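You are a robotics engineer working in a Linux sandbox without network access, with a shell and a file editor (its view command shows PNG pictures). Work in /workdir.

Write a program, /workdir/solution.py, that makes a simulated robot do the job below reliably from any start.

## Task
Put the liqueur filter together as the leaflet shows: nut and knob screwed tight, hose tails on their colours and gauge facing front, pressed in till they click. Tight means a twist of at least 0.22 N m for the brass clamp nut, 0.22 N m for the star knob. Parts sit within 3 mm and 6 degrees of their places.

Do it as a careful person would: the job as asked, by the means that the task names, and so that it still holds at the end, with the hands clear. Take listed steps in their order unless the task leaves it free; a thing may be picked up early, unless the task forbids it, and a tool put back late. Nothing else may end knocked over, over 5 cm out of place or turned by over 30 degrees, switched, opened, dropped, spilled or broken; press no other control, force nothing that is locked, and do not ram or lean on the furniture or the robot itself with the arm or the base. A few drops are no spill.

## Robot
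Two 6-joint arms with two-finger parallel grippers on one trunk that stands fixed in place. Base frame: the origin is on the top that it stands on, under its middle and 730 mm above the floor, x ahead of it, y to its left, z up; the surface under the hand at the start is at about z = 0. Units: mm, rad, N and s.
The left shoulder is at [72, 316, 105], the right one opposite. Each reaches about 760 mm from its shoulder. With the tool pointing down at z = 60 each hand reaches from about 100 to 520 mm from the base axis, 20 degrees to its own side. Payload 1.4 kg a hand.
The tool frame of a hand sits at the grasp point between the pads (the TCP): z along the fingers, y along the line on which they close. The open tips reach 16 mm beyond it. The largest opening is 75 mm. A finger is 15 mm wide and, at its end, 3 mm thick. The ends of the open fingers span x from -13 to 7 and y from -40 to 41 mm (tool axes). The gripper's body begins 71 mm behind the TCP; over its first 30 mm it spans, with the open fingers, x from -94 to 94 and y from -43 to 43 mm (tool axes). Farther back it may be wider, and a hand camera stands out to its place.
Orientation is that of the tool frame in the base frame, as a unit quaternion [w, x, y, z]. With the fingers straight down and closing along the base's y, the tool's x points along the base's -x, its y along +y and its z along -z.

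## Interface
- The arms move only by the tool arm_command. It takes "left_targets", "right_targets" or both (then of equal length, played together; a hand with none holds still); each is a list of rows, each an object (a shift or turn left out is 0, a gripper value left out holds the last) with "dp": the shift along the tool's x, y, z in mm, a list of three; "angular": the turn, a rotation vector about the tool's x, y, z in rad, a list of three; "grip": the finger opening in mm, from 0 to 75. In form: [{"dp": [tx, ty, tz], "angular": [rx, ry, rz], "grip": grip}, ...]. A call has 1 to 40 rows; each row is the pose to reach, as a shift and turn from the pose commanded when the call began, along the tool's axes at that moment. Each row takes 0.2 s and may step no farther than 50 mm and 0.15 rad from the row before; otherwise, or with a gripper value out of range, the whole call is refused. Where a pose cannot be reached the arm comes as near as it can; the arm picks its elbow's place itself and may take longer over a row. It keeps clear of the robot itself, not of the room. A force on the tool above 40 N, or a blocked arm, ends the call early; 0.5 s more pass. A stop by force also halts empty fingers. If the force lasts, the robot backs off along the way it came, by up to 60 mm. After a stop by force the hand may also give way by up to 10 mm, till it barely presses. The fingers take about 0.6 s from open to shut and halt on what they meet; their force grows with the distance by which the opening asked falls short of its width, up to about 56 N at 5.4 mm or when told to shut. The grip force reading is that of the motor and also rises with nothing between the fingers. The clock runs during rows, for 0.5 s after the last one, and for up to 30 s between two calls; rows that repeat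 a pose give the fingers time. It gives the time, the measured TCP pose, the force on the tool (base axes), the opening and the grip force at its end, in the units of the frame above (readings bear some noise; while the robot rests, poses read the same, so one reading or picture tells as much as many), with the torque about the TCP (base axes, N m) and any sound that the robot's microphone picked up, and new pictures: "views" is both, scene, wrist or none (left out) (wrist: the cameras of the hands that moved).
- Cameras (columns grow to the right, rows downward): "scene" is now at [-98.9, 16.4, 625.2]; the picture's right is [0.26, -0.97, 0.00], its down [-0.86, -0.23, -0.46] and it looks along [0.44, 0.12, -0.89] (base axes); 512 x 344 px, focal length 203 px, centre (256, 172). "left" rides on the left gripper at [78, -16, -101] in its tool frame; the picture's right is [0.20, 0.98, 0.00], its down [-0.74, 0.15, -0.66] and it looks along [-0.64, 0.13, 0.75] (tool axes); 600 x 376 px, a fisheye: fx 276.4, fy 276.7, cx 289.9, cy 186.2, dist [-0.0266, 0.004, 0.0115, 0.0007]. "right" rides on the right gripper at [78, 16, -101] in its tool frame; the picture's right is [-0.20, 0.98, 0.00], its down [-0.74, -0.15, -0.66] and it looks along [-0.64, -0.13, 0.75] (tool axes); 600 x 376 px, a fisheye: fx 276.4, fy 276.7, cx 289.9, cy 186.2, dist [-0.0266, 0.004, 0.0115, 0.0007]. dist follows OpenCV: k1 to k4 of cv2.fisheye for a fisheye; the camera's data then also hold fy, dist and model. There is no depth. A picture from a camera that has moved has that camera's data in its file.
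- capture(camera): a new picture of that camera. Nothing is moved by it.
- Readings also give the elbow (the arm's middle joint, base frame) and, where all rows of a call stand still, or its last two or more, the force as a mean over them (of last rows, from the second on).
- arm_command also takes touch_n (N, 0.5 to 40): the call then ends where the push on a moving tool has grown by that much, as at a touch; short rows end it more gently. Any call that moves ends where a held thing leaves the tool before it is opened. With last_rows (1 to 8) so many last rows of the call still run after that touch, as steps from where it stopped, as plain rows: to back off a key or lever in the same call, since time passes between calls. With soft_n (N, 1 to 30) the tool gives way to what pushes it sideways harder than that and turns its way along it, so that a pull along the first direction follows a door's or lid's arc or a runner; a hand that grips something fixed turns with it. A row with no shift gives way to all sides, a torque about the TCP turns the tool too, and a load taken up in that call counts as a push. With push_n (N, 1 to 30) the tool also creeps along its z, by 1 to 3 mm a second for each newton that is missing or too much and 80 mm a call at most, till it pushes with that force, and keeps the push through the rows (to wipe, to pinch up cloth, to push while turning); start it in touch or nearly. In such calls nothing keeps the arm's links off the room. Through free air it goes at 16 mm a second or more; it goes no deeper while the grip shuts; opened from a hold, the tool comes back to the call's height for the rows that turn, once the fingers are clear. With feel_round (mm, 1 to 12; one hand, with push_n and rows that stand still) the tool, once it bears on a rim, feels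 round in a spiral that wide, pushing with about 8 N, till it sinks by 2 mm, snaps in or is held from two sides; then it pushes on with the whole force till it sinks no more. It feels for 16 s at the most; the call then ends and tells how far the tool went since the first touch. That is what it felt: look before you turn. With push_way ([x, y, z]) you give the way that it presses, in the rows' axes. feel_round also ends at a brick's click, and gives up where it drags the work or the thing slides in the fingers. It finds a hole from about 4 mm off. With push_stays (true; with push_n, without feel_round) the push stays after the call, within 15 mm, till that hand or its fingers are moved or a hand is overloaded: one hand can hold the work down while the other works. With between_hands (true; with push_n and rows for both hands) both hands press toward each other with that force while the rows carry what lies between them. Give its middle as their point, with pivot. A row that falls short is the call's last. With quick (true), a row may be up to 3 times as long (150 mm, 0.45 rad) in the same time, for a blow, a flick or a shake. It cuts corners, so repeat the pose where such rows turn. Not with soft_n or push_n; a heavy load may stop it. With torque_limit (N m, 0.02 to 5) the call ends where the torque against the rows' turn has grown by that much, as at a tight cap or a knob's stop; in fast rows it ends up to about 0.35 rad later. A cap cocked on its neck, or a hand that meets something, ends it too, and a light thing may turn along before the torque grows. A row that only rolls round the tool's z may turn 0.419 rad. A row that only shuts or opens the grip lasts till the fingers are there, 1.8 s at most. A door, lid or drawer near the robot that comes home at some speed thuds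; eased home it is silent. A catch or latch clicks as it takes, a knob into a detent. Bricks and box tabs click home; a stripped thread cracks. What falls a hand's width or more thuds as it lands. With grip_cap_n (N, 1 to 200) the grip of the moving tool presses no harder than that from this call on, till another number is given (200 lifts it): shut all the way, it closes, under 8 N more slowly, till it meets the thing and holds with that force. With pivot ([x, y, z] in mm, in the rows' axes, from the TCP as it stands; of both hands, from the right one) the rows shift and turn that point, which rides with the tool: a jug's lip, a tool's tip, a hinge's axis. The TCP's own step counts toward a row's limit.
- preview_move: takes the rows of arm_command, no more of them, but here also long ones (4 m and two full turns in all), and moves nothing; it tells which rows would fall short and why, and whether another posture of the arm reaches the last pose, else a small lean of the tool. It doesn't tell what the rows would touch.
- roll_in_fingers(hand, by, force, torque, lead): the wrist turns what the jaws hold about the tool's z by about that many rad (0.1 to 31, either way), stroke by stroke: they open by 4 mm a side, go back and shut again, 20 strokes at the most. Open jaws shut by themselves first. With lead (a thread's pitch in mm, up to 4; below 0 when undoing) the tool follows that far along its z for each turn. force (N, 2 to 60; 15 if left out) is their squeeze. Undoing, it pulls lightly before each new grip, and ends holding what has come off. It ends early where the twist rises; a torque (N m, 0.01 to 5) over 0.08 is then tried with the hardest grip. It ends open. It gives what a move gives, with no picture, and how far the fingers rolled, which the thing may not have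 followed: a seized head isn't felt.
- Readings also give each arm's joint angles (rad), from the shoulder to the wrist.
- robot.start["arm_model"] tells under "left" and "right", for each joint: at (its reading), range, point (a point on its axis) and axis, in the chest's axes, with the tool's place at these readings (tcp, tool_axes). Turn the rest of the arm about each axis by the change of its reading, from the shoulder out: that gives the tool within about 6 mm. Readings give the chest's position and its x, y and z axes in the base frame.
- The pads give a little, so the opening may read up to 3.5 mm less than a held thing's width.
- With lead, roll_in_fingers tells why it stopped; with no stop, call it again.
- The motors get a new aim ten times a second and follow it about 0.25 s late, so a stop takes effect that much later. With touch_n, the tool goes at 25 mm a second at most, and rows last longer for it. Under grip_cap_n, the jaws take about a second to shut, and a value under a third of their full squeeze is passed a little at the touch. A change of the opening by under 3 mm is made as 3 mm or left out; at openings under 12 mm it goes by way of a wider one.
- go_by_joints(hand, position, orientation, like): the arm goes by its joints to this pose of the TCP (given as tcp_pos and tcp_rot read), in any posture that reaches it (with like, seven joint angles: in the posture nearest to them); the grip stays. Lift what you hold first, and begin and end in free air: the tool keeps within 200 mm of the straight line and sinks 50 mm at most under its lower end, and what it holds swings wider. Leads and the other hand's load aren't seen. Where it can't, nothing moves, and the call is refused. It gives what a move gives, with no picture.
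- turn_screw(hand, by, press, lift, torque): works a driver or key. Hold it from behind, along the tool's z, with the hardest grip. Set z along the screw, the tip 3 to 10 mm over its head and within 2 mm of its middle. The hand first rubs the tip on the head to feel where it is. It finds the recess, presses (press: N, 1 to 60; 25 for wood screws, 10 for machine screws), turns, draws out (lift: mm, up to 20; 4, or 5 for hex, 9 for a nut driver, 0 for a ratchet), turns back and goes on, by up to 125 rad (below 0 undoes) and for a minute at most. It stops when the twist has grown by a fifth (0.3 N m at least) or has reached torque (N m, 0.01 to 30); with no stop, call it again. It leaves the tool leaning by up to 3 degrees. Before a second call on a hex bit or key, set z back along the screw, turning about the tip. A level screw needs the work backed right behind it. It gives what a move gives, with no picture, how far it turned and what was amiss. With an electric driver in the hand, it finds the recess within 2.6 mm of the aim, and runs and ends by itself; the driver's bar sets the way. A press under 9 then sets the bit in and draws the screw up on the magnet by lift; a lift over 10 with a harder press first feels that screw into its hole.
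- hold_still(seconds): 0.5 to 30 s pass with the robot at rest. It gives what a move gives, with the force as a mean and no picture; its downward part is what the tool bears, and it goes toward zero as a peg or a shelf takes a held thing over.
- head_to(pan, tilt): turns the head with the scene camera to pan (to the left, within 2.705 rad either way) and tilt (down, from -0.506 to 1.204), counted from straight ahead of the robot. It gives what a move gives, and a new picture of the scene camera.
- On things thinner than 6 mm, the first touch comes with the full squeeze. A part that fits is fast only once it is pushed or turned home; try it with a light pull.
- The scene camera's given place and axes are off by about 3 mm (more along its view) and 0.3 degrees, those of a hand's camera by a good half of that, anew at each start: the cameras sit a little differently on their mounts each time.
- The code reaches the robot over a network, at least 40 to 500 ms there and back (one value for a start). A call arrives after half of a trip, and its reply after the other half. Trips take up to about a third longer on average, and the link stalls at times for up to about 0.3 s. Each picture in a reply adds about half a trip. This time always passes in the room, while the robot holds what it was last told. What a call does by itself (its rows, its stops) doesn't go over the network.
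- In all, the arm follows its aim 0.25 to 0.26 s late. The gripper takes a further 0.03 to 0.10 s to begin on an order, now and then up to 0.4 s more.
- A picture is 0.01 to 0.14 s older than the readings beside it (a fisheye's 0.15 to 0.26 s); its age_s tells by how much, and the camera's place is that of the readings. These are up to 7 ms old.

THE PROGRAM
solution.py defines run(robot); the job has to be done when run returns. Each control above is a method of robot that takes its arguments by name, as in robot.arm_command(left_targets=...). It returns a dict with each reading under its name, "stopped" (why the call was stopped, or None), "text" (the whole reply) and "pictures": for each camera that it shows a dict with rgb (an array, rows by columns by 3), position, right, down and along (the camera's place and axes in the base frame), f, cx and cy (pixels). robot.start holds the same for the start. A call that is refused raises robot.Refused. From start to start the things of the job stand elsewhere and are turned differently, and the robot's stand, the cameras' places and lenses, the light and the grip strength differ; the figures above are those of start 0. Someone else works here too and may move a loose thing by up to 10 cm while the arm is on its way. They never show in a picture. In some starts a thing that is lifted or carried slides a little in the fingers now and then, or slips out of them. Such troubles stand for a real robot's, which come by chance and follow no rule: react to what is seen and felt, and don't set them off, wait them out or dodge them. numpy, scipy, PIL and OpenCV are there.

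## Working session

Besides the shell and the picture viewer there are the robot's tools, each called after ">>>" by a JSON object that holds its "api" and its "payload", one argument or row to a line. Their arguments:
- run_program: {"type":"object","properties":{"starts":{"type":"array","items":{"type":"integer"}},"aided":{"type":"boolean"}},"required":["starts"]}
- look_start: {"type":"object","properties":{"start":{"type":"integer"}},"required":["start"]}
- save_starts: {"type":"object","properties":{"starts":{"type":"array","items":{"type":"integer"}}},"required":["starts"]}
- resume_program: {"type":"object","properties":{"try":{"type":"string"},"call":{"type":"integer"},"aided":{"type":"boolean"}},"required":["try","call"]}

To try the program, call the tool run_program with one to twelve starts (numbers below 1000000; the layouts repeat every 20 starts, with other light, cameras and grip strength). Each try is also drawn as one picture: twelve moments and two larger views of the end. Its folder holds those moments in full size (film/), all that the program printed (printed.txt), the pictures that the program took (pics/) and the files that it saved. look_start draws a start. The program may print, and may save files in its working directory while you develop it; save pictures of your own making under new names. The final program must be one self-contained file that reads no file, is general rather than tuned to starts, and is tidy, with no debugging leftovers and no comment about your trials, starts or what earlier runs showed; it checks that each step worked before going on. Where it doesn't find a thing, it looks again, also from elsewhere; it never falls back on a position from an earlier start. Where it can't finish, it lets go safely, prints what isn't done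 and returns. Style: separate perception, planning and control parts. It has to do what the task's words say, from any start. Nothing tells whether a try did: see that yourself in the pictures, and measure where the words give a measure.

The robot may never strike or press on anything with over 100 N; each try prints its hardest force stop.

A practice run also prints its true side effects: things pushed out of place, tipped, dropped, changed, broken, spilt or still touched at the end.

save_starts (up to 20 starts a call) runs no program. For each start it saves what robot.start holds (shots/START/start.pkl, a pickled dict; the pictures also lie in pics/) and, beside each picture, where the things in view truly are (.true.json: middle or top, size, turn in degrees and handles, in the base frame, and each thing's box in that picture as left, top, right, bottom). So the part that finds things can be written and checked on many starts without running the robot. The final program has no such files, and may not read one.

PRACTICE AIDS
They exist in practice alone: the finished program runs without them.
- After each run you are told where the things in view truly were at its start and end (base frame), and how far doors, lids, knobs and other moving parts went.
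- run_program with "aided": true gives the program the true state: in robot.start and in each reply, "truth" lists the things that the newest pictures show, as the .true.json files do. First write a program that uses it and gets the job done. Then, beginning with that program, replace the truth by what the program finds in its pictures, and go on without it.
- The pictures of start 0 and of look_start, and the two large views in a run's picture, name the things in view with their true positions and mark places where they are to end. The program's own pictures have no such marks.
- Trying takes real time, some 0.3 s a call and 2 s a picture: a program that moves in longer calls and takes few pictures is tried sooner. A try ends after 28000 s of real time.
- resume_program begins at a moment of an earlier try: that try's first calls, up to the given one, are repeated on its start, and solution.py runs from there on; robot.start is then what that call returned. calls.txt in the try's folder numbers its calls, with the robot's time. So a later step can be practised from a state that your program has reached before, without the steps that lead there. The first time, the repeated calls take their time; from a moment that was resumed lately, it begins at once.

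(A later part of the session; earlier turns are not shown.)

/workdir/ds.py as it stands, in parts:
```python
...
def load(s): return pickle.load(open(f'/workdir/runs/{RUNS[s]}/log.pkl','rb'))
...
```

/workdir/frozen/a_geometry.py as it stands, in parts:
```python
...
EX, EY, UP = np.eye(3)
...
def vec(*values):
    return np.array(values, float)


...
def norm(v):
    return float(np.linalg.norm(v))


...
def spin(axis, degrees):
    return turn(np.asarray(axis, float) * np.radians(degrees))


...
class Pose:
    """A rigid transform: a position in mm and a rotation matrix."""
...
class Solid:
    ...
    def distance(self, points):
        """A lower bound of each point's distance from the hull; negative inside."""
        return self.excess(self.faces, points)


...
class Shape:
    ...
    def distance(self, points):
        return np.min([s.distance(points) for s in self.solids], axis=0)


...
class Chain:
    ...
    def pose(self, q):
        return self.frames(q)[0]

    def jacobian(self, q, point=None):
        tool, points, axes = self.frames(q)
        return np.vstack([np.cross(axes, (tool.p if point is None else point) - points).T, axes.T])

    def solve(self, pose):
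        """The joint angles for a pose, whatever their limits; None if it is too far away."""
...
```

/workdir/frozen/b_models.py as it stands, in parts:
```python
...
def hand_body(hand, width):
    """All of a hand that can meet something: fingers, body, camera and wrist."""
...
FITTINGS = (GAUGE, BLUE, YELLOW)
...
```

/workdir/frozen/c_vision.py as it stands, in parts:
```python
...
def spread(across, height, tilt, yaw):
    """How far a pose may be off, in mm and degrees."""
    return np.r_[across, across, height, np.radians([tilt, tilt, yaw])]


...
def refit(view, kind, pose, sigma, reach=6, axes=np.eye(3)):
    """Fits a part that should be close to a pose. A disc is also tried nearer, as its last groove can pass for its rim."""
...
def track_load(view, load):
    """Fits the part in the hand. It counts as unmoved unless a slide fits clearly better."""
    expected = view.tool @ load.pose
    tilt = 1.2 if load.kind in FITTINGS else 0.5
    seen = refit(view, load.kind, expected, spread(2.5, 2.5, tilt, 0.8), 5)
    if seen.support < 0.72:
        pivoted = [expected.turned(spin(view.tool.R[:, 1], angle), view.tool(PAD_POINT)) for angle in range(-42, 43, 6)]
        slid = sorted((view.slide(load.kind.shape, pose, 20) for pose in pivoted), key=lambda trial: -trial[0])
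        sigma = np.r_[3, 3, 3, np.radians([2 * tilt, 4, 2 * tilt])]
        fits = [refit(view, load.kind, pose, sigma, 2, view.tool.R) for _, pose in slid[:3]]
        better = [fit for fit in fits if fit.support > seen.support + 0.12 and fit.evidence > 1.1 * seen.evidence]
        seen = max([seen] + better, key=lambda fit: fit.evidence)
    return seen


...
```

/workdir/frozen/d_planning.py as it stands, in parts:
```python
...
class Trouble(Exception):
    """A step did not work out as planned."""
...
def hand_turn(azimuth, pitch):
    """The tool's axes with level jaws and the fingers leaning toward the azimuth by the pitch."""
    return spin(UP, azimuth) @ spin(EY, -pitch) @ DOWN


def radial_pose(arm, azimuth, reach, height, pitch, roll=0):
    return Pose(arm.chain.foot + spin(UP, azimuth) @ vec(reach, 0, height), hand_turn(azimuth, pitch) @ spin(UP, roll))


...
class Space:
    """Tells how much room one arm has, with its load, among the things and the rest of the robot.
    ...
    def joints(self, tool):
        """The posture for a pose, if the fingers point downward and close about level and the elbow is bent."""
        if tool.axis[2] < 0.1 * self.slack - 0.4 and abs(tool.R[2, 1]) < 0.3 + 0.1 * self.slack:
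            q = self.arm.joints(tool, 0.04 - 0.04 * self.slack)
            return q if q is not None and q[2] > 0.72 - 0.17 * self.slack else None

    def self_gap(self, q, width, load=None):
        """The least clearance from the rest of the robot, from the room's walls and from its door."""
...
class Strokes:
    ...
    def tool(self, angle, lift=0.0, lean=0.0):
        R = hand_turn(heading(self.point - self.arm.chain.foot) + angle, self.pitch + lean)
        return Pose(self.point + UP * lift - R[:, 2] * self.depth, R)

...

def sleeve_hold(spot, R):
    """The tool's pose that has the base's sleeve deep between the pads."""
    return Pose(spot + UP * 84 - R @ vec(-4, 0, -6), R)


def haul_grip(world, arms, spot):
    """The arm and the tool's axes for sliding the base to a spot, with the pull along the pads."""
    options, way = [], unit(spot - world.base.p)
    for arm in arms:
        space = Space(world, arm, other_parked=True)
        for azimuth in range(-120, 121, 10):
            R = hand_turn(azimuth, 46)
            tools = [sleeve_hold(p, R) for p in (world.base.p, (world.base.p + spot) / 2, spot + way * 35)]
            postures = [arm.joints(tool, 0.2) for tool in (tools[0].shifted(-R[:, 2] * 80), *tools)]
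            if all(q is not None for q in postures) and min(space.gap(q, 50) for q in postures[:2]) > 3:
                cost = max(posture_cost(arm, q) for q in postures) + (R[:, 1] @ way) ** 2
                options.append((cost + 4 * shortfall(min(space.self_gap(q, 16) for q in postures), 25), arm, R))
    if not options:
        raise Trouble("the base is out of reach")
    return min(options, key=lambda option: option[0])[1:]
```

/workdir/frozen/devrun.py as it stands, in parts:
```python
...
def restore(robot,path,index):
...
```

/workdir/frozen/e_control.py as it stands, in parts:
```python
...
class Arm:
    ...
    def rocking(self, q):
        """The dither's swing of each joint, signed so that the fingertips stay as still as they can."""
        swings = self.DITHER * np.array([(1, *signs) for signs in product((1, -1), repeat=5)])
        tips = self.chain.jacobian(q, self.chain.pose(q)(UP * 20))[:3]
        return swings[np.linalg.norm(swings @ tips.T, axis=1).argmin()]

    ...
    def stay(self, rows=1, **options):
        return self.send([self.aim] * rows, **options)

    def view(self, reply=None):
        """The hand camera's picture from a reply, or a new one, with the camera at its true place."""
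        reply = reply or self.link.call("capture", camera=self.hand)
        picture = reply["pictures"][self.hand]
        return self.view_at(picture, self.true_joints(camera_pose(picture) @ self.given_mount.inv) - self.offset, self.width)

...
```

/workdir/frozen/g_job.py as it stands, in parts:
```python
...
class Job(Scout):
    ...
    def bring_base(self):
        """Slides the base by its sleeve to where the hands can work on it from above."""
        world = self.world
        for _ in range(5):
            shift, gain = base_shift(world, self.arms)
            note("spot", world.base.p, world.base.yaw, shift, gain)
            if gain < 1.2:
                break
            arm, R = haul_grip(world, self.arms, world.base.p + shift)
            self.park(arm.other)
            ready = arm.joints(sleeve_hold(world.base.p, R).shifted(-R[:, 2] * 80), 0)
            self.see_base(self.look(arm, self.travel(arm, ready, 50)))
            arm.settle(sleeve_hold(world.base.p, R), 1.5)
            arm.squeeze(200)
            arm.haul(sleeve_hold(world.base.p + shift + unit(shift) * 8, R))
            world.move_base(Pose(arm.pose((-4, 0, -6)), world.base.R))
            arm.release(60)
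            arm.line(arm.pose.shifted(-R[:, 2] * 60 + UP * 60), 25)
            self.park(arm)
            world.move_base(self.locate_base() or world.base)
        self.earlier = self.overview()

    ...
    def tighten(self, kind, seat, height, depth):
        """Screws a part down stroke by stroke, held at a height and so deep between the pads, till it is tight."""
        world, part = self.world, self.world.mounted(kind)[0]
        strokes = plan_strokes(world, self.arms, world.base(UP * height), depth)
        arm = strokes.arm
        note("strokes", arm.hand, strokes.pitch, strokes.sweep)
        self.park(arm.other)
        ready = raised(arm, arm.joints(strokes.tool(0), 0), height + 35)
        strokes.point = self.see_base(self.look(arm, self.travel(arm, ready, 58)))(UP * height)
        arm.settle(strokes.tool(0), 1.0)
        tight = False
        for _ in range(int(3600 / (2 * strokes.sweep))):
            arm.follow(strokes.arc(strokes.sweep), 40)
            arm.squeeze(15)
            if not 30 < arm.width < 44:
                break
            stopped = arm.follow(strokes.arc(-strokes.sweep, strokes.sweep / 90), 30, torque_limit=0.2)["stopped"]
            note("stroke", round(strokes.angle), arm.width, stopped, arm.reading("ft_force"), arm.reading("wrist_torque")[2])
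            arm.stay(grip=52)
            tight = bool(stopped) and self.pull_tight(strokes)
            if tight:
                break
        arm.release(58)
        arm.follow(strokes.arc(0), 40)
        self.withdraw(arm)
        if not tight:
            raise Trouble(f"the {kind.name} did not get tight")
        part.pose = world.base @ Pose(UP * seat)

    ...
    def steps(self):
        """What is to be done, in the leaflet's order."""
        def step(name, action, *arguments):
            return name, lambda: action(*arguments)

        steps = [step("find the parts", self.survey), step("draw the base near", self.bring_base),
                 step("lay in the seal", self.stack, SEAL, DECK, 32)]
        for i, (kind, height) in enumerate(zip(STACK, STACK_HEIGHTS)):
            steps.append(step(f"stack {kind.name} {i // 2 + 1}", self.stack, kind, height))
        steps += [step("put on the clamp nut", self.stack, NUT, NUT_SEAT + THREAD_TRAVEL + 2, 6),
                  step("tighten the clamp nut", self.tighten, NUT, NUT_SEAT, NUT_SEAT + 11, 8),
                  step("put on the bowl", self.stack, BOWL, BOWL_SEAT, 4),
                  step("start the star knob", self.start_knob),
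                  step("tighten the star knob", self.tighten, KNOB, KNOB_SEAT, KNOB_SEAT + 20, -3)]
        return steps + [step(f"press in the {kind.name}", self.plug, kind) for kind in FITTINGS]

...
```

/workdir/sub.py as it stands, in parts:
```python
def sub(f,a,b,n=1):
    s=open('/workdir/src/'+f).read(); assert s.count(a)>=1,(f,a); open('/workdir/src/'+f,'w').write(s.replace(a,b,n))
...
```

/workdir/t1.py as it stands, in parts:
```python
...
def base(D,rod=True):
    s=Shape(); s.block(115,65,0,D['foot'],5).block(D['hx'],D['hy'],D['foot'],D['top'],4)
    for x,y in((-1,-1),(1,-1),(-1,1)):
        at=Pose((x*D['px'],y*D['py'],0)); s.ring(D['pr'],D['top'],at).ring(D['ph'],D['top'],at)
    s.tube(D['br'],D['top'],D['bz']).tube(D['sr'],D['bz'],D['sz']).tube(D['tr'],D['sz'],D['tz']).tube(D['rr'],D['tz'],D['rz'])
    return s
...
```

```bash
cd /workdir && for d in runs/04[3467]_start*; do t=$(grep "STEP 2 " $d/log.txt | awk '{print $1}'); awk -v t=$t -v d=${d:5} '$2<t && /grip_cap_n.: 200/ {print d, prev} {if ($3=="arm_") prev=$0}' $d/trace.txt | cut -c1-125; done; grep errors runs/047_start265/log.txt; sed -n '/^def base_shape/,/^$/p' src/b_models.py; sed -n '/^class Space/,/^def parking/p' src/d_planning.py | head -90
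```

```text
043_start201 38 175.5 arm_ r n15  -> p[287.2 127.5  88.4] w50.0 g0 F[-0.2  0.7 -1.4] T[-0.03, -0.01, 0.0]  
043_start208 33 137.7 arm_ l n25  -> p[ 335.8 -218.7   86.2] w50.0 g0 F[-0.5  0.9  0.3] T[-0.01, 0.0, 0.0]  
043_start210 31 127.8 arm_ l n15  -> p[363.5  -4.6  73.6] w49.9 g0 F[-0.8  0.7 -0.2] T[-0.01, 0.02, 0.02]  
044_start211 30 124.6 arm_ r n15  -> p[339.3  -8.8  78.4] w49.9 g0 F[1.4 1.5 0.5] T[-0.01, 0.03, -0.01]  
044_start212 25 111.8 arm_ l n25  -> p[288.8 101.4  74.1] w50.2 g0 F[ 0.4 -0.1  1. ] T[0.03, 0.01, 0.03]  
044_start212 36 142.1 arm_ l n15  -> p[290.2 100.4  72.5] w50.2 g0 F[ 0.9 -1.9  0. ] T[-0.04, 0.09, -0.03]  {'stops so far': 
044_start214 30 124.9 arm_ r n15  -> p[354.4  -8.1  84.5] w50.0 g0 F[-1.5 -0.7 -0.5] T[0.01, 0.0, 0.02]  
044_start215 34 134.8 arm_ l n25  -> p[ 306.9 -178.3   79.1] w50.0 g0 F[-1.   0.8 -0.7] T[0.01, -0.03, 0.0]  
044_start217 25 118.8 arm_ l n25  -> p[298.3 158.5  67.9] w49.9 g0 F[-1.  -0.9 -0.5] T[0.01, 0.0, -0.01]  
046_start244 31 129.4 arm_ r n15  -> p[353.   20.4  90.6] w50.0 g0 F[-1.7 -0.3 -1. ] T[0.03, -0.05, 0.01]  
046_start244 43 165.5 arm_ r n15  -> p[353.   65.3  90.6] w50.0 g0 F[-2.  -1.7 -1. ] T[0.03, -0.03, 0.0]  
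046_start245 29 128.6 arm_ r n25  -> p[410.9  -2.3  75.9] w50.0 g0 F[-0.2  0.3  0. ] T[0.02, -0.04, 0.0]  
046_start245 46 178.4 arm_ l n15  -> p[170.9   5.7  72.2] w50.0 g0 F[0.2 0.2 1.1] T[0.02, 0.01, 0.01]  
046_start245 56 208.4 arm_ l n25  -> p[169.5   4.4  70.7] w50.4 g0 F[-0.4  0.8 -1.1] T[0.0, 0.03, -0.01]  {'stops so far': '1
046_start247 47 178.7 arm_ r n25  -> p[350.4 -69.5  86.1] w50.0 g0 F[0.9 1.1 0.1] T[-0.05, 0.03, 0.01]  
046_start247 59 210.8 arm_ l n25  -> p[273.7 -95.7  79.4] w50.0 g0 F[-0.5 -0.5  0.4] T[0.02, -0.01, 0.01]  
046_start249 29 127.7 arm_ r n25  -> p[347.7   7.6  86.8] w49.9 g0 F[-0.2 -0.7  1.4] T[0.09, -0.11, 0.01]  
046_start253 31 124.1 arm_ r n25  -> p[ 393.8 -185.5   77.3] w49.9 g0 F[-0.2 -0.2  0.1] T[0.01, -0.03, 0.01]  
047_start264 32 129.8 arm_ l n15  -> p[358.6   4.6  78.8] w50.1 g0 F[ 0.4 -0.1 -0.6] T[0.0, 0.0, 0.0]  
047_start265 29 125.9 arm_ r n25  -> p[411.2  -1.7  75. ] w49.9 g0 F[0.5 0.1 0.7] T[-0.01, 0.03, 0.01]  
047_start265 45 169.5 arm_ l n25  -> p[162.8   9.7  67.9] w49.9 g0 F[-0.2  0.2  0.9] T[0.01, 0.01, 0.0] stopped in row 17 (le
047_start273 51 223.5 arm_ r n25  -> p[ 393.6 -185.7   78.5] w50.0 g0 F[ 0.8 -0.7  0.8] T[0.0, 0.05, 0.02]  
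047_start276 36 157.5 arm_ r n15  -> p[ 343.9 -192.5   77.5] w49.9 g0 F[-1.2 -0.5 -0.2] T[-0.02, 0.03, -0.03]  
047_start279 55 197.7 arm_ r n25  -> p[296.7 179.7  87.5] w50.0 g0 F[0.1 0.9 0. ] T[-0.02, 0.0, 0.03]  
   34 errors [ 0.1 -0.1 -0.  -1.8  2.2  2.3] [-8.4 -5.   1.5]
   34 errors [ 0.   0.   0.1 -0.5  0.   2.4] [-2.5 -1.6 -0.1]
   86 errors [ 0.3  0.2 -0.2 -1.8  2.2  2.6] [-8.  -3.4  1.8]
   86 errors [ 0.2  0.2 -0.1 -0.5 -0.2  2.5] [-1.8 -3.7  0.1] #0 #1 #2 #3 #4 #5 #6 #7 #8 #9 #10 #11 #12 #13 #14 #15 #16 #17 #18 #19
def base_shape():
    shape = Shape().block(114.6, 64.9, 2.8, 13, 6).block(104.9, 49.8, 13, DECK, 4)
    for port in PORTS.values():
        shape.ring(15.15, 0.6, Pose(port)).ring(7.0, 0.6, Pose(port))
    shape.tube(32.4, DECK, BOSS_TOP - 2.2).ring(30.2, BOSS_TOP)
    shape.tube(32.4, BOSS_TOP - 2.2, BOSS_TOP, top_radius=30.2, rings=False)
    return shape.tube(7.9, BOSS_TOP, SLEEVE_TOP).tube(6.1, SLEEVE_TOP, THREAD_TOP).tube(3.9, THREAD_TOP, ROD_TOP)

class Space:
    """Tells how much room one arm has, with its load, among the things and the rest of the robot.

    The slack, from 0 to 1, gives up the safety margins. Plans are made without it and carried out with it.
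    """

    FREE, TRAVEL_HEIGHT, BACK, ARMS_APART, OFF_OWN_STAND = 18.0, 55.0, 470.0, 40.0, 14.0
    REAR = {"left": -190.0, "right": -70.0}
    SCATTER = vec(0.25, 0.25, 0.3, 0.4, 0.4, 0.5)

    def __init__(self, world, arm, without=None, other_parked=False, slack=0.0):
        self.world, self.arm, self.slack = world, arm, slack
        self.margin, self.floor_margin = 2.5 - 4 * slack, 0.6 - 2 * slack
        other = arm.other.chain.frames(arm.other.parking if other_parked else arm.other.q)
        things = world.things(without) + world.fixtures
        self.points = np.vstack([pose(shape.skin) for shape, pose in things])
        self.tree = cKDTree(self.points)
        self.spheres = np.vstack([HEAD_POST, np.vstack(link_spheres(*other[:2])) + (0, 0, 0, self.ARMS_APART)])
        self.back = max([self.BACK] + [part.pose.p[0] + 45 for part in world.parts])

    def joints(self, tool):
        """The posture for a pose, if the fingers point downward and close about level and the elbow is bent."""
        if tool.axis[2] < 0.1 * self.slack - 0.4 and abs(tool.R[2, 1]) < 0.3 + 0.1 * self.slack:
            q = self.arm.joints(tool, 0.04 - 0.04 * self.slack)
            return q if q is not None and q[2] > 0.72 - 0.17 * self.slack else None

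    def self_gap(self, q, width, load=None):
        """The least clearance from the rest of the robot, from the room's walls and from its door."""
        tool, joints, _ = self.arm.chain.frames(q)
        body = hand_body(self.arm.hand, round(width))
        (lower, upper), bulk = link_spheres(tool, joints), tool(body.bulk)
        spheres = np.vstack([self.spheres, lower[:-2] + (0, 0, 0, self.OFF_OWN_STAND)])
        links, hull = np.vstack([lower[5:], upper[:7]]), tool(body.hull)
        apart = np.linalg.norm(links[:, None, :3] - self.spheres[:, :3], axis=-1) - self.spheres[:, 3] - links[:, 3:]
        gaps = [body.distance(tool.inv(spheres[:, :3])) - spheres[:, 3], apart,
                links[:, 1] - links[:, 3] - self.world.wall, hull[:, 1] - self.world.wall,
                hull[:, 0] - self.REAR[self.arm.hand], self.back + 0.5 * hull[:, 2] - hull[:, 0],
                bulk[:, 2] - 4 - 1.8 * self.world.floor(bulk)]
        if load:
            gaps.append(load.kind.shape.distance((tool @ load.pose).inv(spheres[:, :3])) - spheres[:, 3])
        return min(gap.min() for gap in gaps)

    def gap(self, q, width, load=None):
        """The least clearance in a posture, up to 30 mm."""
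        tool = self.arm.chain.pose(q)
        near = self.points[self.tree.query_ball_point(tool((-10, 0, -70)), 165, return_sorted=False)]
        gap = min(self.self_gap(q, width, load), hand_body(self.arm.hand, round(width)).gap(tool.inv(near)))
        if load:
            held, shape = tool @ load.pose, load.kind.shape
            near = self.points[self.tree.query_ball_point(held(shape.ball[0]), shape.ball[1] + 30)]
            gap = min(gap, shape.gap(held.inv(near)))
        return gap

    def over_floor(self, tool, width, bed=0.0):
        """How far the fingers are above the table, the board or some other bed."""
        soles = tool(hand_body(self.arm.hand, round(width)).soles)
        return (soles[:, 2] - np.maximum(self.world.floor(soles, 5 - 3 * self.slack), bed)).min()

    def lowest(self, q, width, load):
        tool = self.arm.chain.pose(q)
        points = tool(hand_body(self.arm.hand, round(width)).hull)
        points = np.vstack([points, (tool @ load.pose)(load.kind.shape.hull)]) if load else points
        return tool.p, points[:, 2].min()

    def stations(self, q, width, load):
        """Postures through which the arm may get away from one, or get to it."""
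        arm, pose = self.arm, self.arm.chain.pose(q)
        stations = [raised(arm, q, height) for height in (90, 140, 190, 240, 300) if height > pose.p[2] + 15]
        if self.gap(q, width, load) < self.FREE + 5:
            side = unit(flat(pose.R[:, 0]))
            ways = (-pose.axis * 50, UP * 30, UP * 60, side * 45 + UP * 8, -side * 45 + UP * 8)
            exits = [e for e in (arm.joints(pose.shifted(way)) for way in ways) if e is not None]
            stations += exits + [raised(arm, e, 230) for e in exits]
        azimuth = heading(pose.p - arm.chain.foot)
        tucks = [arm.joints(radial_pose(arm, azimuth, *rest)) for rest in ((250, 215, 22), (270, 310, 48))]
        return stations + [tuck for tuck in tucks if tuck is not None]

    def way_out(self, width, distance):
        """Joint waypoints by which the open hand best leaves what it has let go."""
        arm, pose, options = self.arm, self.arm.pose, []
        for i, way in enumerate((-pose.axis, unit(UP - pose.axis), UP, unit(flat(-pose.axis) + UP * 0.4))):
            path = straight(arm, pose, pose.shifted(way * distance))
            if path:
                options.append((min(4, *(self.gap(q, width) for q in path)) - 0.2 * i, path))
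        path = np.linspace(arm.q, raised(arm, arm.q, pose.p[2] + distance), 6)[1:]
        options.append((min(4, *(self.gap(q, width) for q in path)) - 1, path))
        return max(options, key=lambda option: option[0])[1]

    def route(self, start, goal, width, load=None):
        """The postures between which the arm gets safely to the goal by turning its joints evenly."""
```

```bash
cd /workdir && cat > t61.py <<'E'
from devrun import *
job=restore(None,'runs/047_start265',2); w=job.world
def show(arm,q):
    J=arm.chain.jacobian(q); F=np.linalg.solve(J.T,arm.STIFFNESS*arm.rocking(q)); print(arm.hand,np.degrees(q),'F',F[:3],norm(F[:3]).round(1),'gap',round(Space(w,arm,other_parked=True).gap(q,50),1),round(Space(w,arm,other_parked=True).self_gap(q,50),1))
for p,yaw,sh in (((158.8,2.6,0),44.7,(10,-40,0)),((407,-4,0),78,(-230,0,0))):
    w.base=Pose(p,spin(UP,yaw)); arm,R=haul_grip(w,job.arms,w.base.p+sh); show(arm,arm.joints(sleeve_hold(w.base.p,R)))
for r in (170,200,250,300,400):
  for pit in (0,30):
    q=arm.joints(radial_pose(arm,0,r,60,pit))
    if q is not None: print(r,pit,end=' '); show(arm,q)
E
python3 t61.py; python3 show.py 047s265:20,21 2 600 300
```

```text
Traceback (most recent call last):
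  File "/workdir/t61.py", line 6, in <module>
    w.base=Pose(p,spin(UP,yaw)); arm,R=haul_grip(w,job.arms,w.base.p+sh); show(arm,arm.joints(sleeve_hold(w.base.p,R)))
                                                                          ~~~~^^^^^^^^^^^^^^^^^^^^^^^^^^^^^^^^^^^^^^^^^
  File "/workdir/t61.py", line 4, in show
    J=arm.chain.jacobian(q); F=np.linalg.solve(J.T,arm.STIFFNESS*arm.rocking(q)); print(arm.hand,np.degrees(q),'F',F[:3],norm(F[:3]).round(1),'gap',round(Space(w,arm,other_parked=True).gap(q,50),1),round(Space(w,arm,other_parked=True).self_gap(q,50),1))
                                                                                                                         ^^^^^^^^^^^^^^^^^
AttributeError: 'float' object has no attribute 'round'
```

View /workdir/v/a.png

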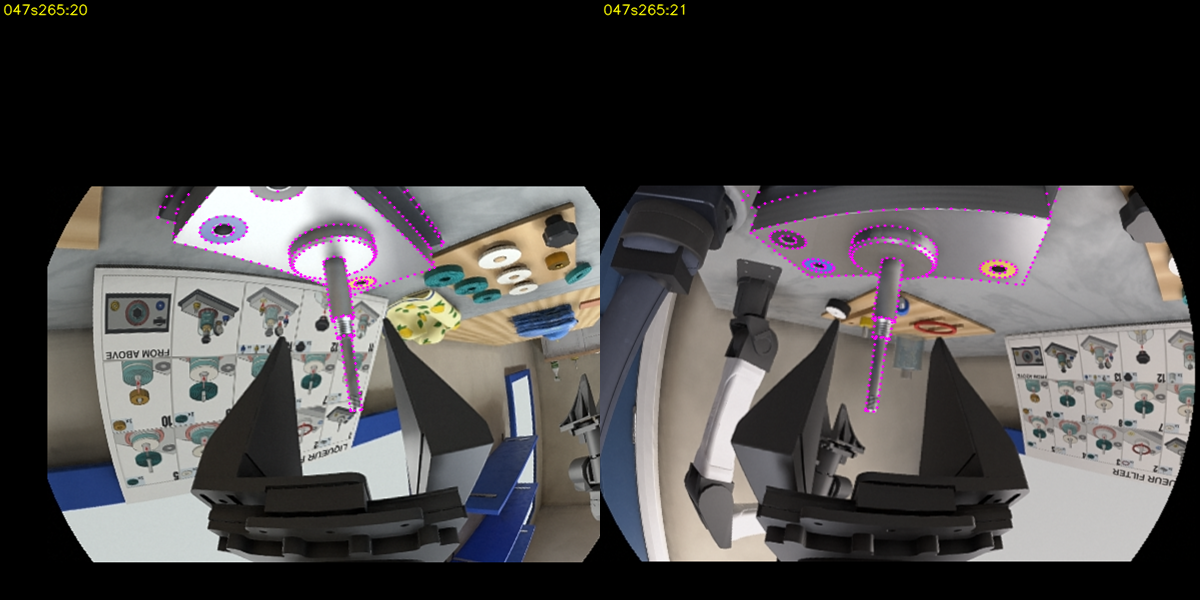

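```bash
cd /workdir && sed -i 's/norm(F\[:3\]).round(1)/round(norm(F[:3]),1)/' t61.py && python3 t61.py
```

```text
left [ 70.  -19.3 141.6  11.6  90.    0. ] F [  0.9 -14.5   4.1] 15.1 gap 6.1 42.7
right [ 38.5  14.  109.5  11.1  81.7  -8.1] F [-14.1  -7.6  -3.2] 16.4 gap 5.9 67.8
170 0 right [ -0.  -10.9 129.4  61.6  90.   -0. ] F [-13.8   5.   -5. ] 15.6 gap -6.0 -6.0
170 30 right [ -0.  -44.3 148.9  45.3  90.   -0. ] F [-12.3   9.   -8.2] 17.3 gap -48.6 -48.6
200 0 right [ -0.   -4.1 123.5  60.6  90.   -0. ] F [-14.2   4.4  -4.7] 15.6 gap 8.2 24.0
200 30 right [ -0.  -35.3 146.   39.3  90.   -0. ] F [13.   5.7  6.9] 15.7 gap -22.6 -22.6
250 0 right [ -0.    6.7 112.4  60.9  90.   -0. ] F [15.2  2.7  4.5] 16.1 gap 20.1 65.5
250 30 right [ -0.  -21.5 139.2  32.4  90.   -0. ] F [13.6  4.3  5.3] 15.2 gap 20.7 20.7
300 0 right [-0.  17.2 99.5 63.2 90.  -0. ] F [16.7  2.3  4.7] 17.5 gap 26.4 83.8
300 30 right [ -0.   -9.3 130.5  28.8  90.   -0. ] F [14.   3.4  4.4] 15.1 gap 18.5 60.4
400 0 right [-0.  40.6 64.3 75.1 90.  -0. ] F [25.9  1.8  7.8] 27.1 gap 11.7 11.7
400 30 right [ -0.   12.3 108.2  29.5  90.   -0. ] F [15.8  2.5  4. ] 16.4 gap 28.8 55.2
```

```bash
cd /workdir && cat > t61.py <<'E'
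from devrun import *
body=hand_body('left',50)
for pitch in (46,50):
  for z in (80,84,88):
    for dz in (-6,-3,0):
        R=hand_turn(0,pitch); tool=Pose(UP*z-R@vec(-4,0,dz),R); d=body.distance(tool.inv(BASE.skin)); P=BASE.skin
        print(pitch,z,dz,'rod %.1f boss %.1f deck %.1f'%(d[P[:,2]>100].min(),d[(P[:,2]>41)&(P[:,2]<54)].min(),d[P[:,2]<41].min()))
E
python3 t61.py
```

```text
46 80 -6 rod 3.0 boss 3.4 deck 11.4
46 80 -3 rod 6.0 boss 5.1 deck 13.0
46 80 0 rod 9.0 boss 6.1 deck 14.3
46 84 -6 rod 5.8 boss 6.1 deck 14.2
46 84 -3 rod 8.8 boss 7.6 deck 15.9
46 84 0 rod 11.8 boss 8.7 deck 16.9
46 88 -6 rod 8.6 boss 8.6 deck 17.1
46 88 -3 rod 11.6 boss 10.1 deck 18.4
46 88 0 rod 14.6 boss 11.6 deck 19.8
50 80 -6 rod 7.0 boss 3.7 deck 12.1
50 80 -3 rod 10.0 boss 5.2 deck 13.7
50 80 0 rod 13.0 boss 6.7 deck 14.5
50 84 -6 rod 9.6 boss 6.7 deck 15.2
50 84 -3 rod 12.6 boss 7.7 deck 16.0
50 84 0 rod 15.6 boss 9.1 deck 17.5
50 88 -6 rod 12.2 boss 9.4 deck 17.5
50 88 -3 rod 15.2 boss 10.6 deck 18.9
50 88 0 rod 18.2 boss 11.9 deck 20.1
```

```bash
cd /workdir && python3 - <<'E'
from sub import *
sub('src/c_vision.py','''    """Fits the part in the hand. It counts as unmoved unless a slide fits clearly better."""
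    expected = view.tool @ load.pose
    tilt = 1.2 if load.kind in FITTINGS else 0.5
    seen = refit(view, load.kind, expected, spread(2.5, 2.5, tilt, 0.8), 5)
    if seen.support < 0.72:''','''    """Fits the part in the hand. It counts as unmoved unless a slide fits clearly better.

    A fitting shows so few edges that it has to fit badly before a slide is considered.
    """
    expected = view.tool @ load.pose
    tilt, enough = (1.2, 0.42) if load.kind in FITTINGS else (0.5, 0.72)
    seen = refit(view, load.kind, expected, spread(2.5, 2.5, tilt, 0.8), 5)
    if seen.support < enough:''')
sub('src/d_planning.py','spot + UP * 84 - R @ vec(-4, 0, -6), R)','spot + UP * 86 - R @ SLEEVE_POINT, R)')
sub('src/d_planning.py','def sleeve_hold(spot, R):','SLEEVE_POINT = vec(-4, 0, -4)\n\n\ndef sleeve_hold(spot, R):')
sub('src/g_job.py','arm.pose((-4, 0, -6))','arm.pose(SLEEVE_POINT)')
sub('src/d_planning.py','''    if not options:
        raise Trouble("the base is out of reach")
    return min(options, key=lambda option: option[0])[1:]''','''    return min(options, key=lambda option: option[0], default=(0, None, None))[1:]''')
sub('src/d_planning.py','"""The arm and the tool\'s axes for sliding the base to a spot, with the pull along the pads."""','"""The arm, if there is one, and the tool\'s axes for sliding the base to a spot, with the pull along the pads."""')
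sub('src/g_job.py','''            if gain < 1.2:
                break
            arm, R = haul_grip(world, self.arms, world.base.p + shift)
''','''            arm, R = haul_grip(world, self.arms, world.base.p + shift)
            if gain < 1.2 or not arm:
                break
''')
sub('src/g_job.py','''            if not 30 < arm.width < 44:
                break
            stopped =''','''            if not 30 < arm.width < 44:
                strokes.point = strokes.point + UP * (2 if arm.width > 30 else -2)
                arm.stay(grip=58)
                if abs(strokes.point[2] - height) > 8:
                    break
                continue
            stopped =''')
sub('src/g_job.py','NUT_SEAT + 11, 8)','NUT_SEAT + 12.5, 8)')
E
grep -n "def unit" -A3 src/a_geometry.py; sed -n '/STEP 16/,/STEP 17/p' runs/047_start279/log.txt | grep -v " base \| off " | cut -c1-130 | head -70
```

```text
26:def unit(v):
27-    return v / (np.linalg.norm(v, axis=-1, keepdims=True) + 1e-12)
28-
29-
 1619 STEP 16 press in the blue tail t=1619.0
 1619 plan blue tail [215.8  -8.6  10.4] right 12.72 (-62, 0, 0, (0.0), (0.0), (25.0)) 28 stand
 1648 see blue tail 0.77 0.75 0.88 [-4.1  4.   8.   6.5 -3.8  3.1] #200
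 1654 see blue tail 0.80 0.85 0.82 [-0.4 -0.8  1.9 -0.8  0.4  0.5] #201
 1658 at [-0.1  1.8  0.1  0.6 -0.   0.2]
 1659 width 22.70 32.60
 1662 TROUBLE press in the blue tail the fingers missed the blue tail
 1669 located 0.83 [256.4 133.1   0. ] 3.80
 1671 changes [([ 11.6, 504.1,  20. ]), ([193.1, 114.5,  20. ]), ([210.6, 534.6,  20. ]), ([212. ,  -5.8,  18.9])] #202 #203
 1676 found blue tail [] #204 #205
 1690 rate blue tail [218.1 -12.6  12.3] 86 0.62 2
 1690 found blue tail [(([217.9, -12.1,  12.8]), 89)]
 1690 plan blue tail [217.9 -12.1  12.8] left 10.86 (90, 0, 0, (0.0), (0.0), (9.5)) 44 table
 1722 see blue tail 0.73 0.61 1.00 [   4.1   19.1    3.    -2.6   -5.  -172.5] #206
 1722 TROUBLE press in the blue tail something has moved the blue tail
 1731 located 0.83 [256.4 133.    0. ] 3.81
 1734 changes [([ 12.8, 504.8,  20. ]), ([192.8, 114.7,  20. ]), ([ 405.9, -333.5,   20. ]), ([209.6, -13.5,  16.6])] #207 #208
 1739 found blue tail [] #209 #210
 1752 rate blue tail [214.2 -19.6  14.1] 89 0.63 2
 1752 rate blue tail [174.3 114.4  54.1] 94 0.00 2
 1752 found blue tail [(([214. , -19.2,  14.5]), 89)]
 1752 plan blue tail [214.  -19.2  14.5] left 14.10 (90, 0, 0, (0.0), (0.0), (9.5)) 44 table
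 1782 see blue tail 0.81 0.73 1.00 [-3.8  2.6  4.5 -1.4  1.   0.8] #211
 1786 see blue tail 0.78 0.69 1.00 [-0.7  0.7  1.5  0.4 -0.3  0.7] #212
 1791 at [ 0.4 -0.4  1.4 -0.1 -0.2 -0.2]
 1793 width 23.20 30.80
 1794 load 0.66 0.83 [ 0.7  0.5  1.  -0.   0.8  1.5] #213
 1804 load 0.68 0.82 [ 0.1  0.  -0.3  0.  -0.6  1. ] #214
 1816    TRUE let go blue tail [ 4.8 -2.9  2.2] tilt 90 yaw 167 [0.0, 24.0]
 1816 see blue tail 0.80 0.68 1.00 [ 6.2 -1.1 -1.6  0.1 -0.   0.7] #215
 1816 plan blue tail [335.3 258.8   8.2] left 7.73 (59, 0, 0, (0.0), (0.0), (9.5)) 44 stand
 1824 see blue tail 0.78 0.57 1.00 [-1.8 -3.7  0.  -3.5  0.6 -1.1] #216
 1829 see blue tail 0.79 0.62 1.00 [-0.   2.5  3.   8.  -1.5  0. ] #217
 1834 at [ 0.1  0.3 -0.8  0.3 -0.   0. ]
 1836 width 22.90 26.10
 1838 load 0.55 0.81 [-1.6  0.6  2.1 -0.6 -0.6  0.8] #218
 1848 load 0.60 0.79 [-0.5  1.4  0.6 -0.2 -0.1  0.4] #219
 1853 load 0.70 0.83 [ 1.1 -1.9 -1.2  0.2  0.4 -0.3] #221
 1856 load 0.62 0.84 [-0.1 -0.   0.1  0.  -0.6 -0. ] #223
 1860 load 0.61 0.83 [ 0.1  0.4 -0.1 -0.3  0.5  0.5] #225
 1860    TRUE lined blue tail [-2.5 -1.7 69. ] tilt 6 yaw 177 [43.0, 94.0]
 1867 entered 8.58
 1871 pushed 7.62
 1874    TRUE let go blue tail [ 5.8 -1.6 -2.8] tilt 2 yaw 176 [34.0, 83.0]
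 1874 see blue tail 0.70 0.59 0.80 [-5.  -1.8 -1.9 -3.2  8.1 -0.2] #227
 1874 plan blue tail [169.8 101.5  59.8] left 2.46 (0, 0, 0, (0.0), (0.0), (9.5)) 44 direct
 1887 see blue tail 0.00 0.37 1.00 [13.8  8.8  0.2  4.  -6.8 -0. ] #228
 1887 TROUBLE press in the blue tail the camera does not find the blue tail
 1898 located 0.80 [256.4 133.1   0. ] 3.82
 1900 changes [([ 12.3, 504.7,  20. ]), ([187.5, 107.5,  20. ]), ([ 405.9, -333.5,   20. ]), ([169.8, 101.5,  59.8])] #229 #230
 1905 found blue tail [] #231 #232
 1920 rate blue tail [178.1 103.3  58. ] 2 0.50 2
 1920 found blue tail [(([181.5, 103. ,  58.7]), 0)]
 1933 rate blue tail [178.9 103.7  58.5] 1 0.54 4
 1933 found blue tail [(([179.3, 103.3,  57.6]), 0)]
 1933 plan blue tail [179.3 103.3  57.6] left 4.15 (28, 0, 0, (0.0), (0.0), (9.5)) 44 direct
 1945 see blue tail 0.77 0.77 0.86 [-0.2 -3.7  2.1 -0.1 -0.1  0. ] #233
 1949 see blue tail 0.70 0.69 0.84 [-0.1  0.5  0.   0.   0.  -0. ] #234
 1954 at [ 0.  -0.   0.2 -0.  -0.1  0.2]
 1956 width 22.60 28.50
 1957 load 0.70 0.74 [ 0.9  0.4 -0.9  0.   0.8 -0. ] #235
 1962 load 0.73 0.73 [ 0.  -0.4 -0.1  0.5 -0.4 -0.3] #236
 1966 load 0.77 0.73 [-0.4 -0.2  0.4  0.5 -0.  -0.3] #238
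 1966    TRUE lined blue tail [-0.5 -1.8 68. ] tilt 1 yaw 163 [43.0, 92.0]
 1972 entered 8.68
 1976 pushed 6.44
 1978 press 6 [ 0.8  1.1  5.8  0.4 -0.3  0. ] [-0.1, 0.3, 12.1]
 1980 HEARD snap
 1980 press 12 [ 0.7  1.8  1.3  0.5 -0.3  0.3] [-1.2, 1.6, 15.9]
 1985    TRUE let go blue tail [ 0.6 -0.9 53. ] tilt 1 yaw 163 [29.0, 77.0]Traceback (most recent call last):
  File "<stdin>", line 2, in <module>
  File "/workdir/sub.py", line 2, in sub
    s=open('/workdir/src/'+f).read(); assert s.count(a)>=1,(f,a); open('/workdir/src/'+f,'w').write(s.replace(a,b,n))
      ~~~~^^^^^^^^^^^^^^^^^^^
FileNotFoundError: [Errno 2] No such file or directory: '/workdir/src/src/c_vision.py'
```

```bash
cd /workdir && python3 - <<'E'
from sub import *
sub('c_vision.py','''    """Fits the part in the hand. It counts as unmoved unless a slide fits clearly better."""
    expected = view.tool @ load.pose
    tilt = 1.2 if load.kind in FITTINGS else 0.5
    seen = refit(view, load.kind, expected, spread(2.5, 2.5, tilt, 0.8), 5)
    if seen.support < 0.72:''','''    """Fits the part in the hand. It counts as unmoved unless a slide fits clearly better.

    A fitting shows so few edges that it has to fit badly before a slide is considered.
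    """
    expected = view.tool @ load.pose
    tilt, enough = (1.2, 0.42) if load.kind in FITTINGS else (0.5, 0.72)
    seen = refit(view, load.kind, expected, spread(2.5, 2.5, tilt, 0.8), 5)
    if seen.support < enough:''')
sub('d_planning.py','spot + UP * 84 - R @ vec(-4, 0, -6), R)','spot + UP * 86 - R @ SLEEVE_POINT, R)')
sub('d_planning.py','def sleeve_hold(spot, R):','SLEEVE_POINT = vec(-4, 0, -4)\n\n\ndef sleeve_hold(spot, R):')
sub('g_job.py','arm.pose((-4, 0, -6))','arm.pose(SLEEVE_POINT)')
sub('d_planning.py','''    if not options:
        raise Trouble("the base is out of reach")
    return min(options, key=lambda option: option[0])[1:]''','''    return min(options, key=lambda option: option[0], default=(0, None, None))[1:]''')
sub('d_planning.py','"""The arm and the tool\'s axes for sliding the base to a spot, with the pull along the pads."""','"""The arm, if there is one, and the tool\'s axes for sliding the base to a spot, with the pull along the pads."""')
sub('g_job.py','''            if gain < 1.2:
                break
            arm, R = haul_grip(world, self.arms, world.base.p + shift)
''','''            arm, R = haul_grip(world, self.arms, world.base.p + shift)
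            if gain < 1.2 or not arm:
                break
''')
sub('g_job.py','''            if not 30 < arm.width < 44:
                break
            stopped =''','''            if not 30 < arm.width < 44:
                strokes.point = strokes.point + UP * (2 if arm.width > 30 else -2)
                arm.stay(grip=58)
                if abs(strokes.point[2] - height) > 8:
                    break
                continue
            stopped =''')
sub('g_job.py','NUT_SEAT + 11, 8)','NUT_SEAT + 12.5, 8)')
E
python3 show.py 047s279:200,201,206,227,228,233 3 400; sed -n '/^class World/,/^def link_spheres/p' src/d_planning.py
```

```text
class World:
    """What is known of the table: the base, the parts that are not in a hand, the boards and their fixtures."""

    def __init__(self):
        self.base, self.parts, self.boards, self.fixtures = None, [], [], list(PLATES)
        self.wall, self.doubts = -430.0, []

    def things(self, without=None):
        things = [(part.kind.shape, part.pose) for part in self.parts if part is not without]
        return things + ([(BASE, self.base)] if self.base else [])

    def loose(self, kind):
        return [part for part in self.parts if part.kind is kind and not part.mounted]

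    def mounted(self, kind):
        return [part for part in self.parts if part.kind is kind and part.mounted]

    def on_rod(self, pose):
        return norm(flat(pose.p - self.base.p)) < 15 and pose.p[2] < ROD_TOP + 5

    def lose(self, part, why):
        """Forgets a part whose pose is in doubt. Gives the trouble that tells of it."""
        self.parts.remove(part)
        return Lost(f"{why} the {part.kind.name}", part.kind, part.middle)

    def add_boards(self, boards):
        self.boards, self.fixtures = boards, list(PLATES)
        for shape, pose in boards:
            self.wall = min(self.wall, pose.p[1] - 255)
            if shape is BOWL_BOARD:
                self.fixtures += [(fixture, pose @ place) for fixture, place in BOARD_FIXTURES]

    def move_base(self, pose):
        """Takes note that the base, and all that is mounted on it, stands at a pose."""
        pose = Pose(flat(pose.p), spin(UP, pose.yaw))
        for part in self.parts:
            if part.mounted:
                part.pose = pose @ self.base.inv @ part.pose
        self.base = pose

    def grounded(self, part):
        """A part's pose, lifted if it was seen lower than what it lies on."""
        points = part.pose(part.kind.shape.hull)
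        return part.pose.shifted(UP * max((self.floor(points) - points[:, 2]).max(), 0))

    def on_bare_table(self, part):
        """Whether no board and no other thing is near enough for a part to lean on it."""
        points = part.pose(part.kind.shape.hull)
        others = self.things(part) + self.fixtures
        return not self.floor(points, 10).any() and all(shape.gap(at.inv(points)) > 6 for shape, at in others)

    def assembly(self):
        """The base's shape with the mounted parts as solids that hide some of it."""
        shape = copy(BASE)
        shape.solids = BASE.solids + [Solid((self.base.inv @ part.pose)(solid.points))
                                      for part in self.parts if part.mounted for solid in part.kind.shape.solids]
        return shape

    def floor(self, points, margin=3.0):
        """The height of the table or the board under each point."""
        heights = np.zeros(len(points))
        for shape, pose in self.boards:
            heights[shape.distance(pose.inv(points * [1, 1, 0] + UP * 4)) < margin] = BOARD_TOP
        return heights


def hand_turn(azimuth, pitch):
    """The tool's axes with level jaws and the fingers leaning toward the azimuth by the pitch."""
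    return spin(UP, azimuth) @ spin(EY, -pitch) @ DOWN


def radial_pose(arm, azimuth, reach, height, pitch, roll=0):
    return Pose(arm.chain.foot + spin(UP, azimuth) @ vec(reach, 0, height), hand_turn(azimuth, pitch) @ spin(UP, roll))


def straight(arm, start, goal, spare=-0.02):
    """Joint waypoints for a straight move, or None if a part of it is out of reach."""
    step = goal.minus(start)
    count = int(max(norm(step[:3]) / 12, norm(step[3:]) / 0.06)) + 1
    path = [arm.chain.solve(start.stepped(step * (i + 1) / count)) for i in range(count)]
    return None if any(q is None or arm.room(q) < spare for q in path) else path


def raised(arm, q, height):
    """The posture lifted to a height; the fingers lean outward where the wrist can bend no further."""
    pose = arm.chain.pose(q)
    if pose.p[2] >= height:
        return q
    for inward in range(0, 200, 20):
        place = pose.p + UP * (height - pose.p[2]) - unit(flat(pose.p) - arm.chain.foot) * inward
        lifted = arm.chain.solve(Pose(place, pose.R))
        if lifted is not None:
            return np.clip(lifted, arm.chain.low + arm.offset + 0.03, arm.chain.high + arm.offset - 0.03)
    return q


def beads(a, b, radius, count):
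    """A row of spheres (x, y, z, radius) that stands for a link."""
    return np.c_[np.linspace(a, b, count), np.full(count, radius)]


def link_spheres(tool, joints):
```

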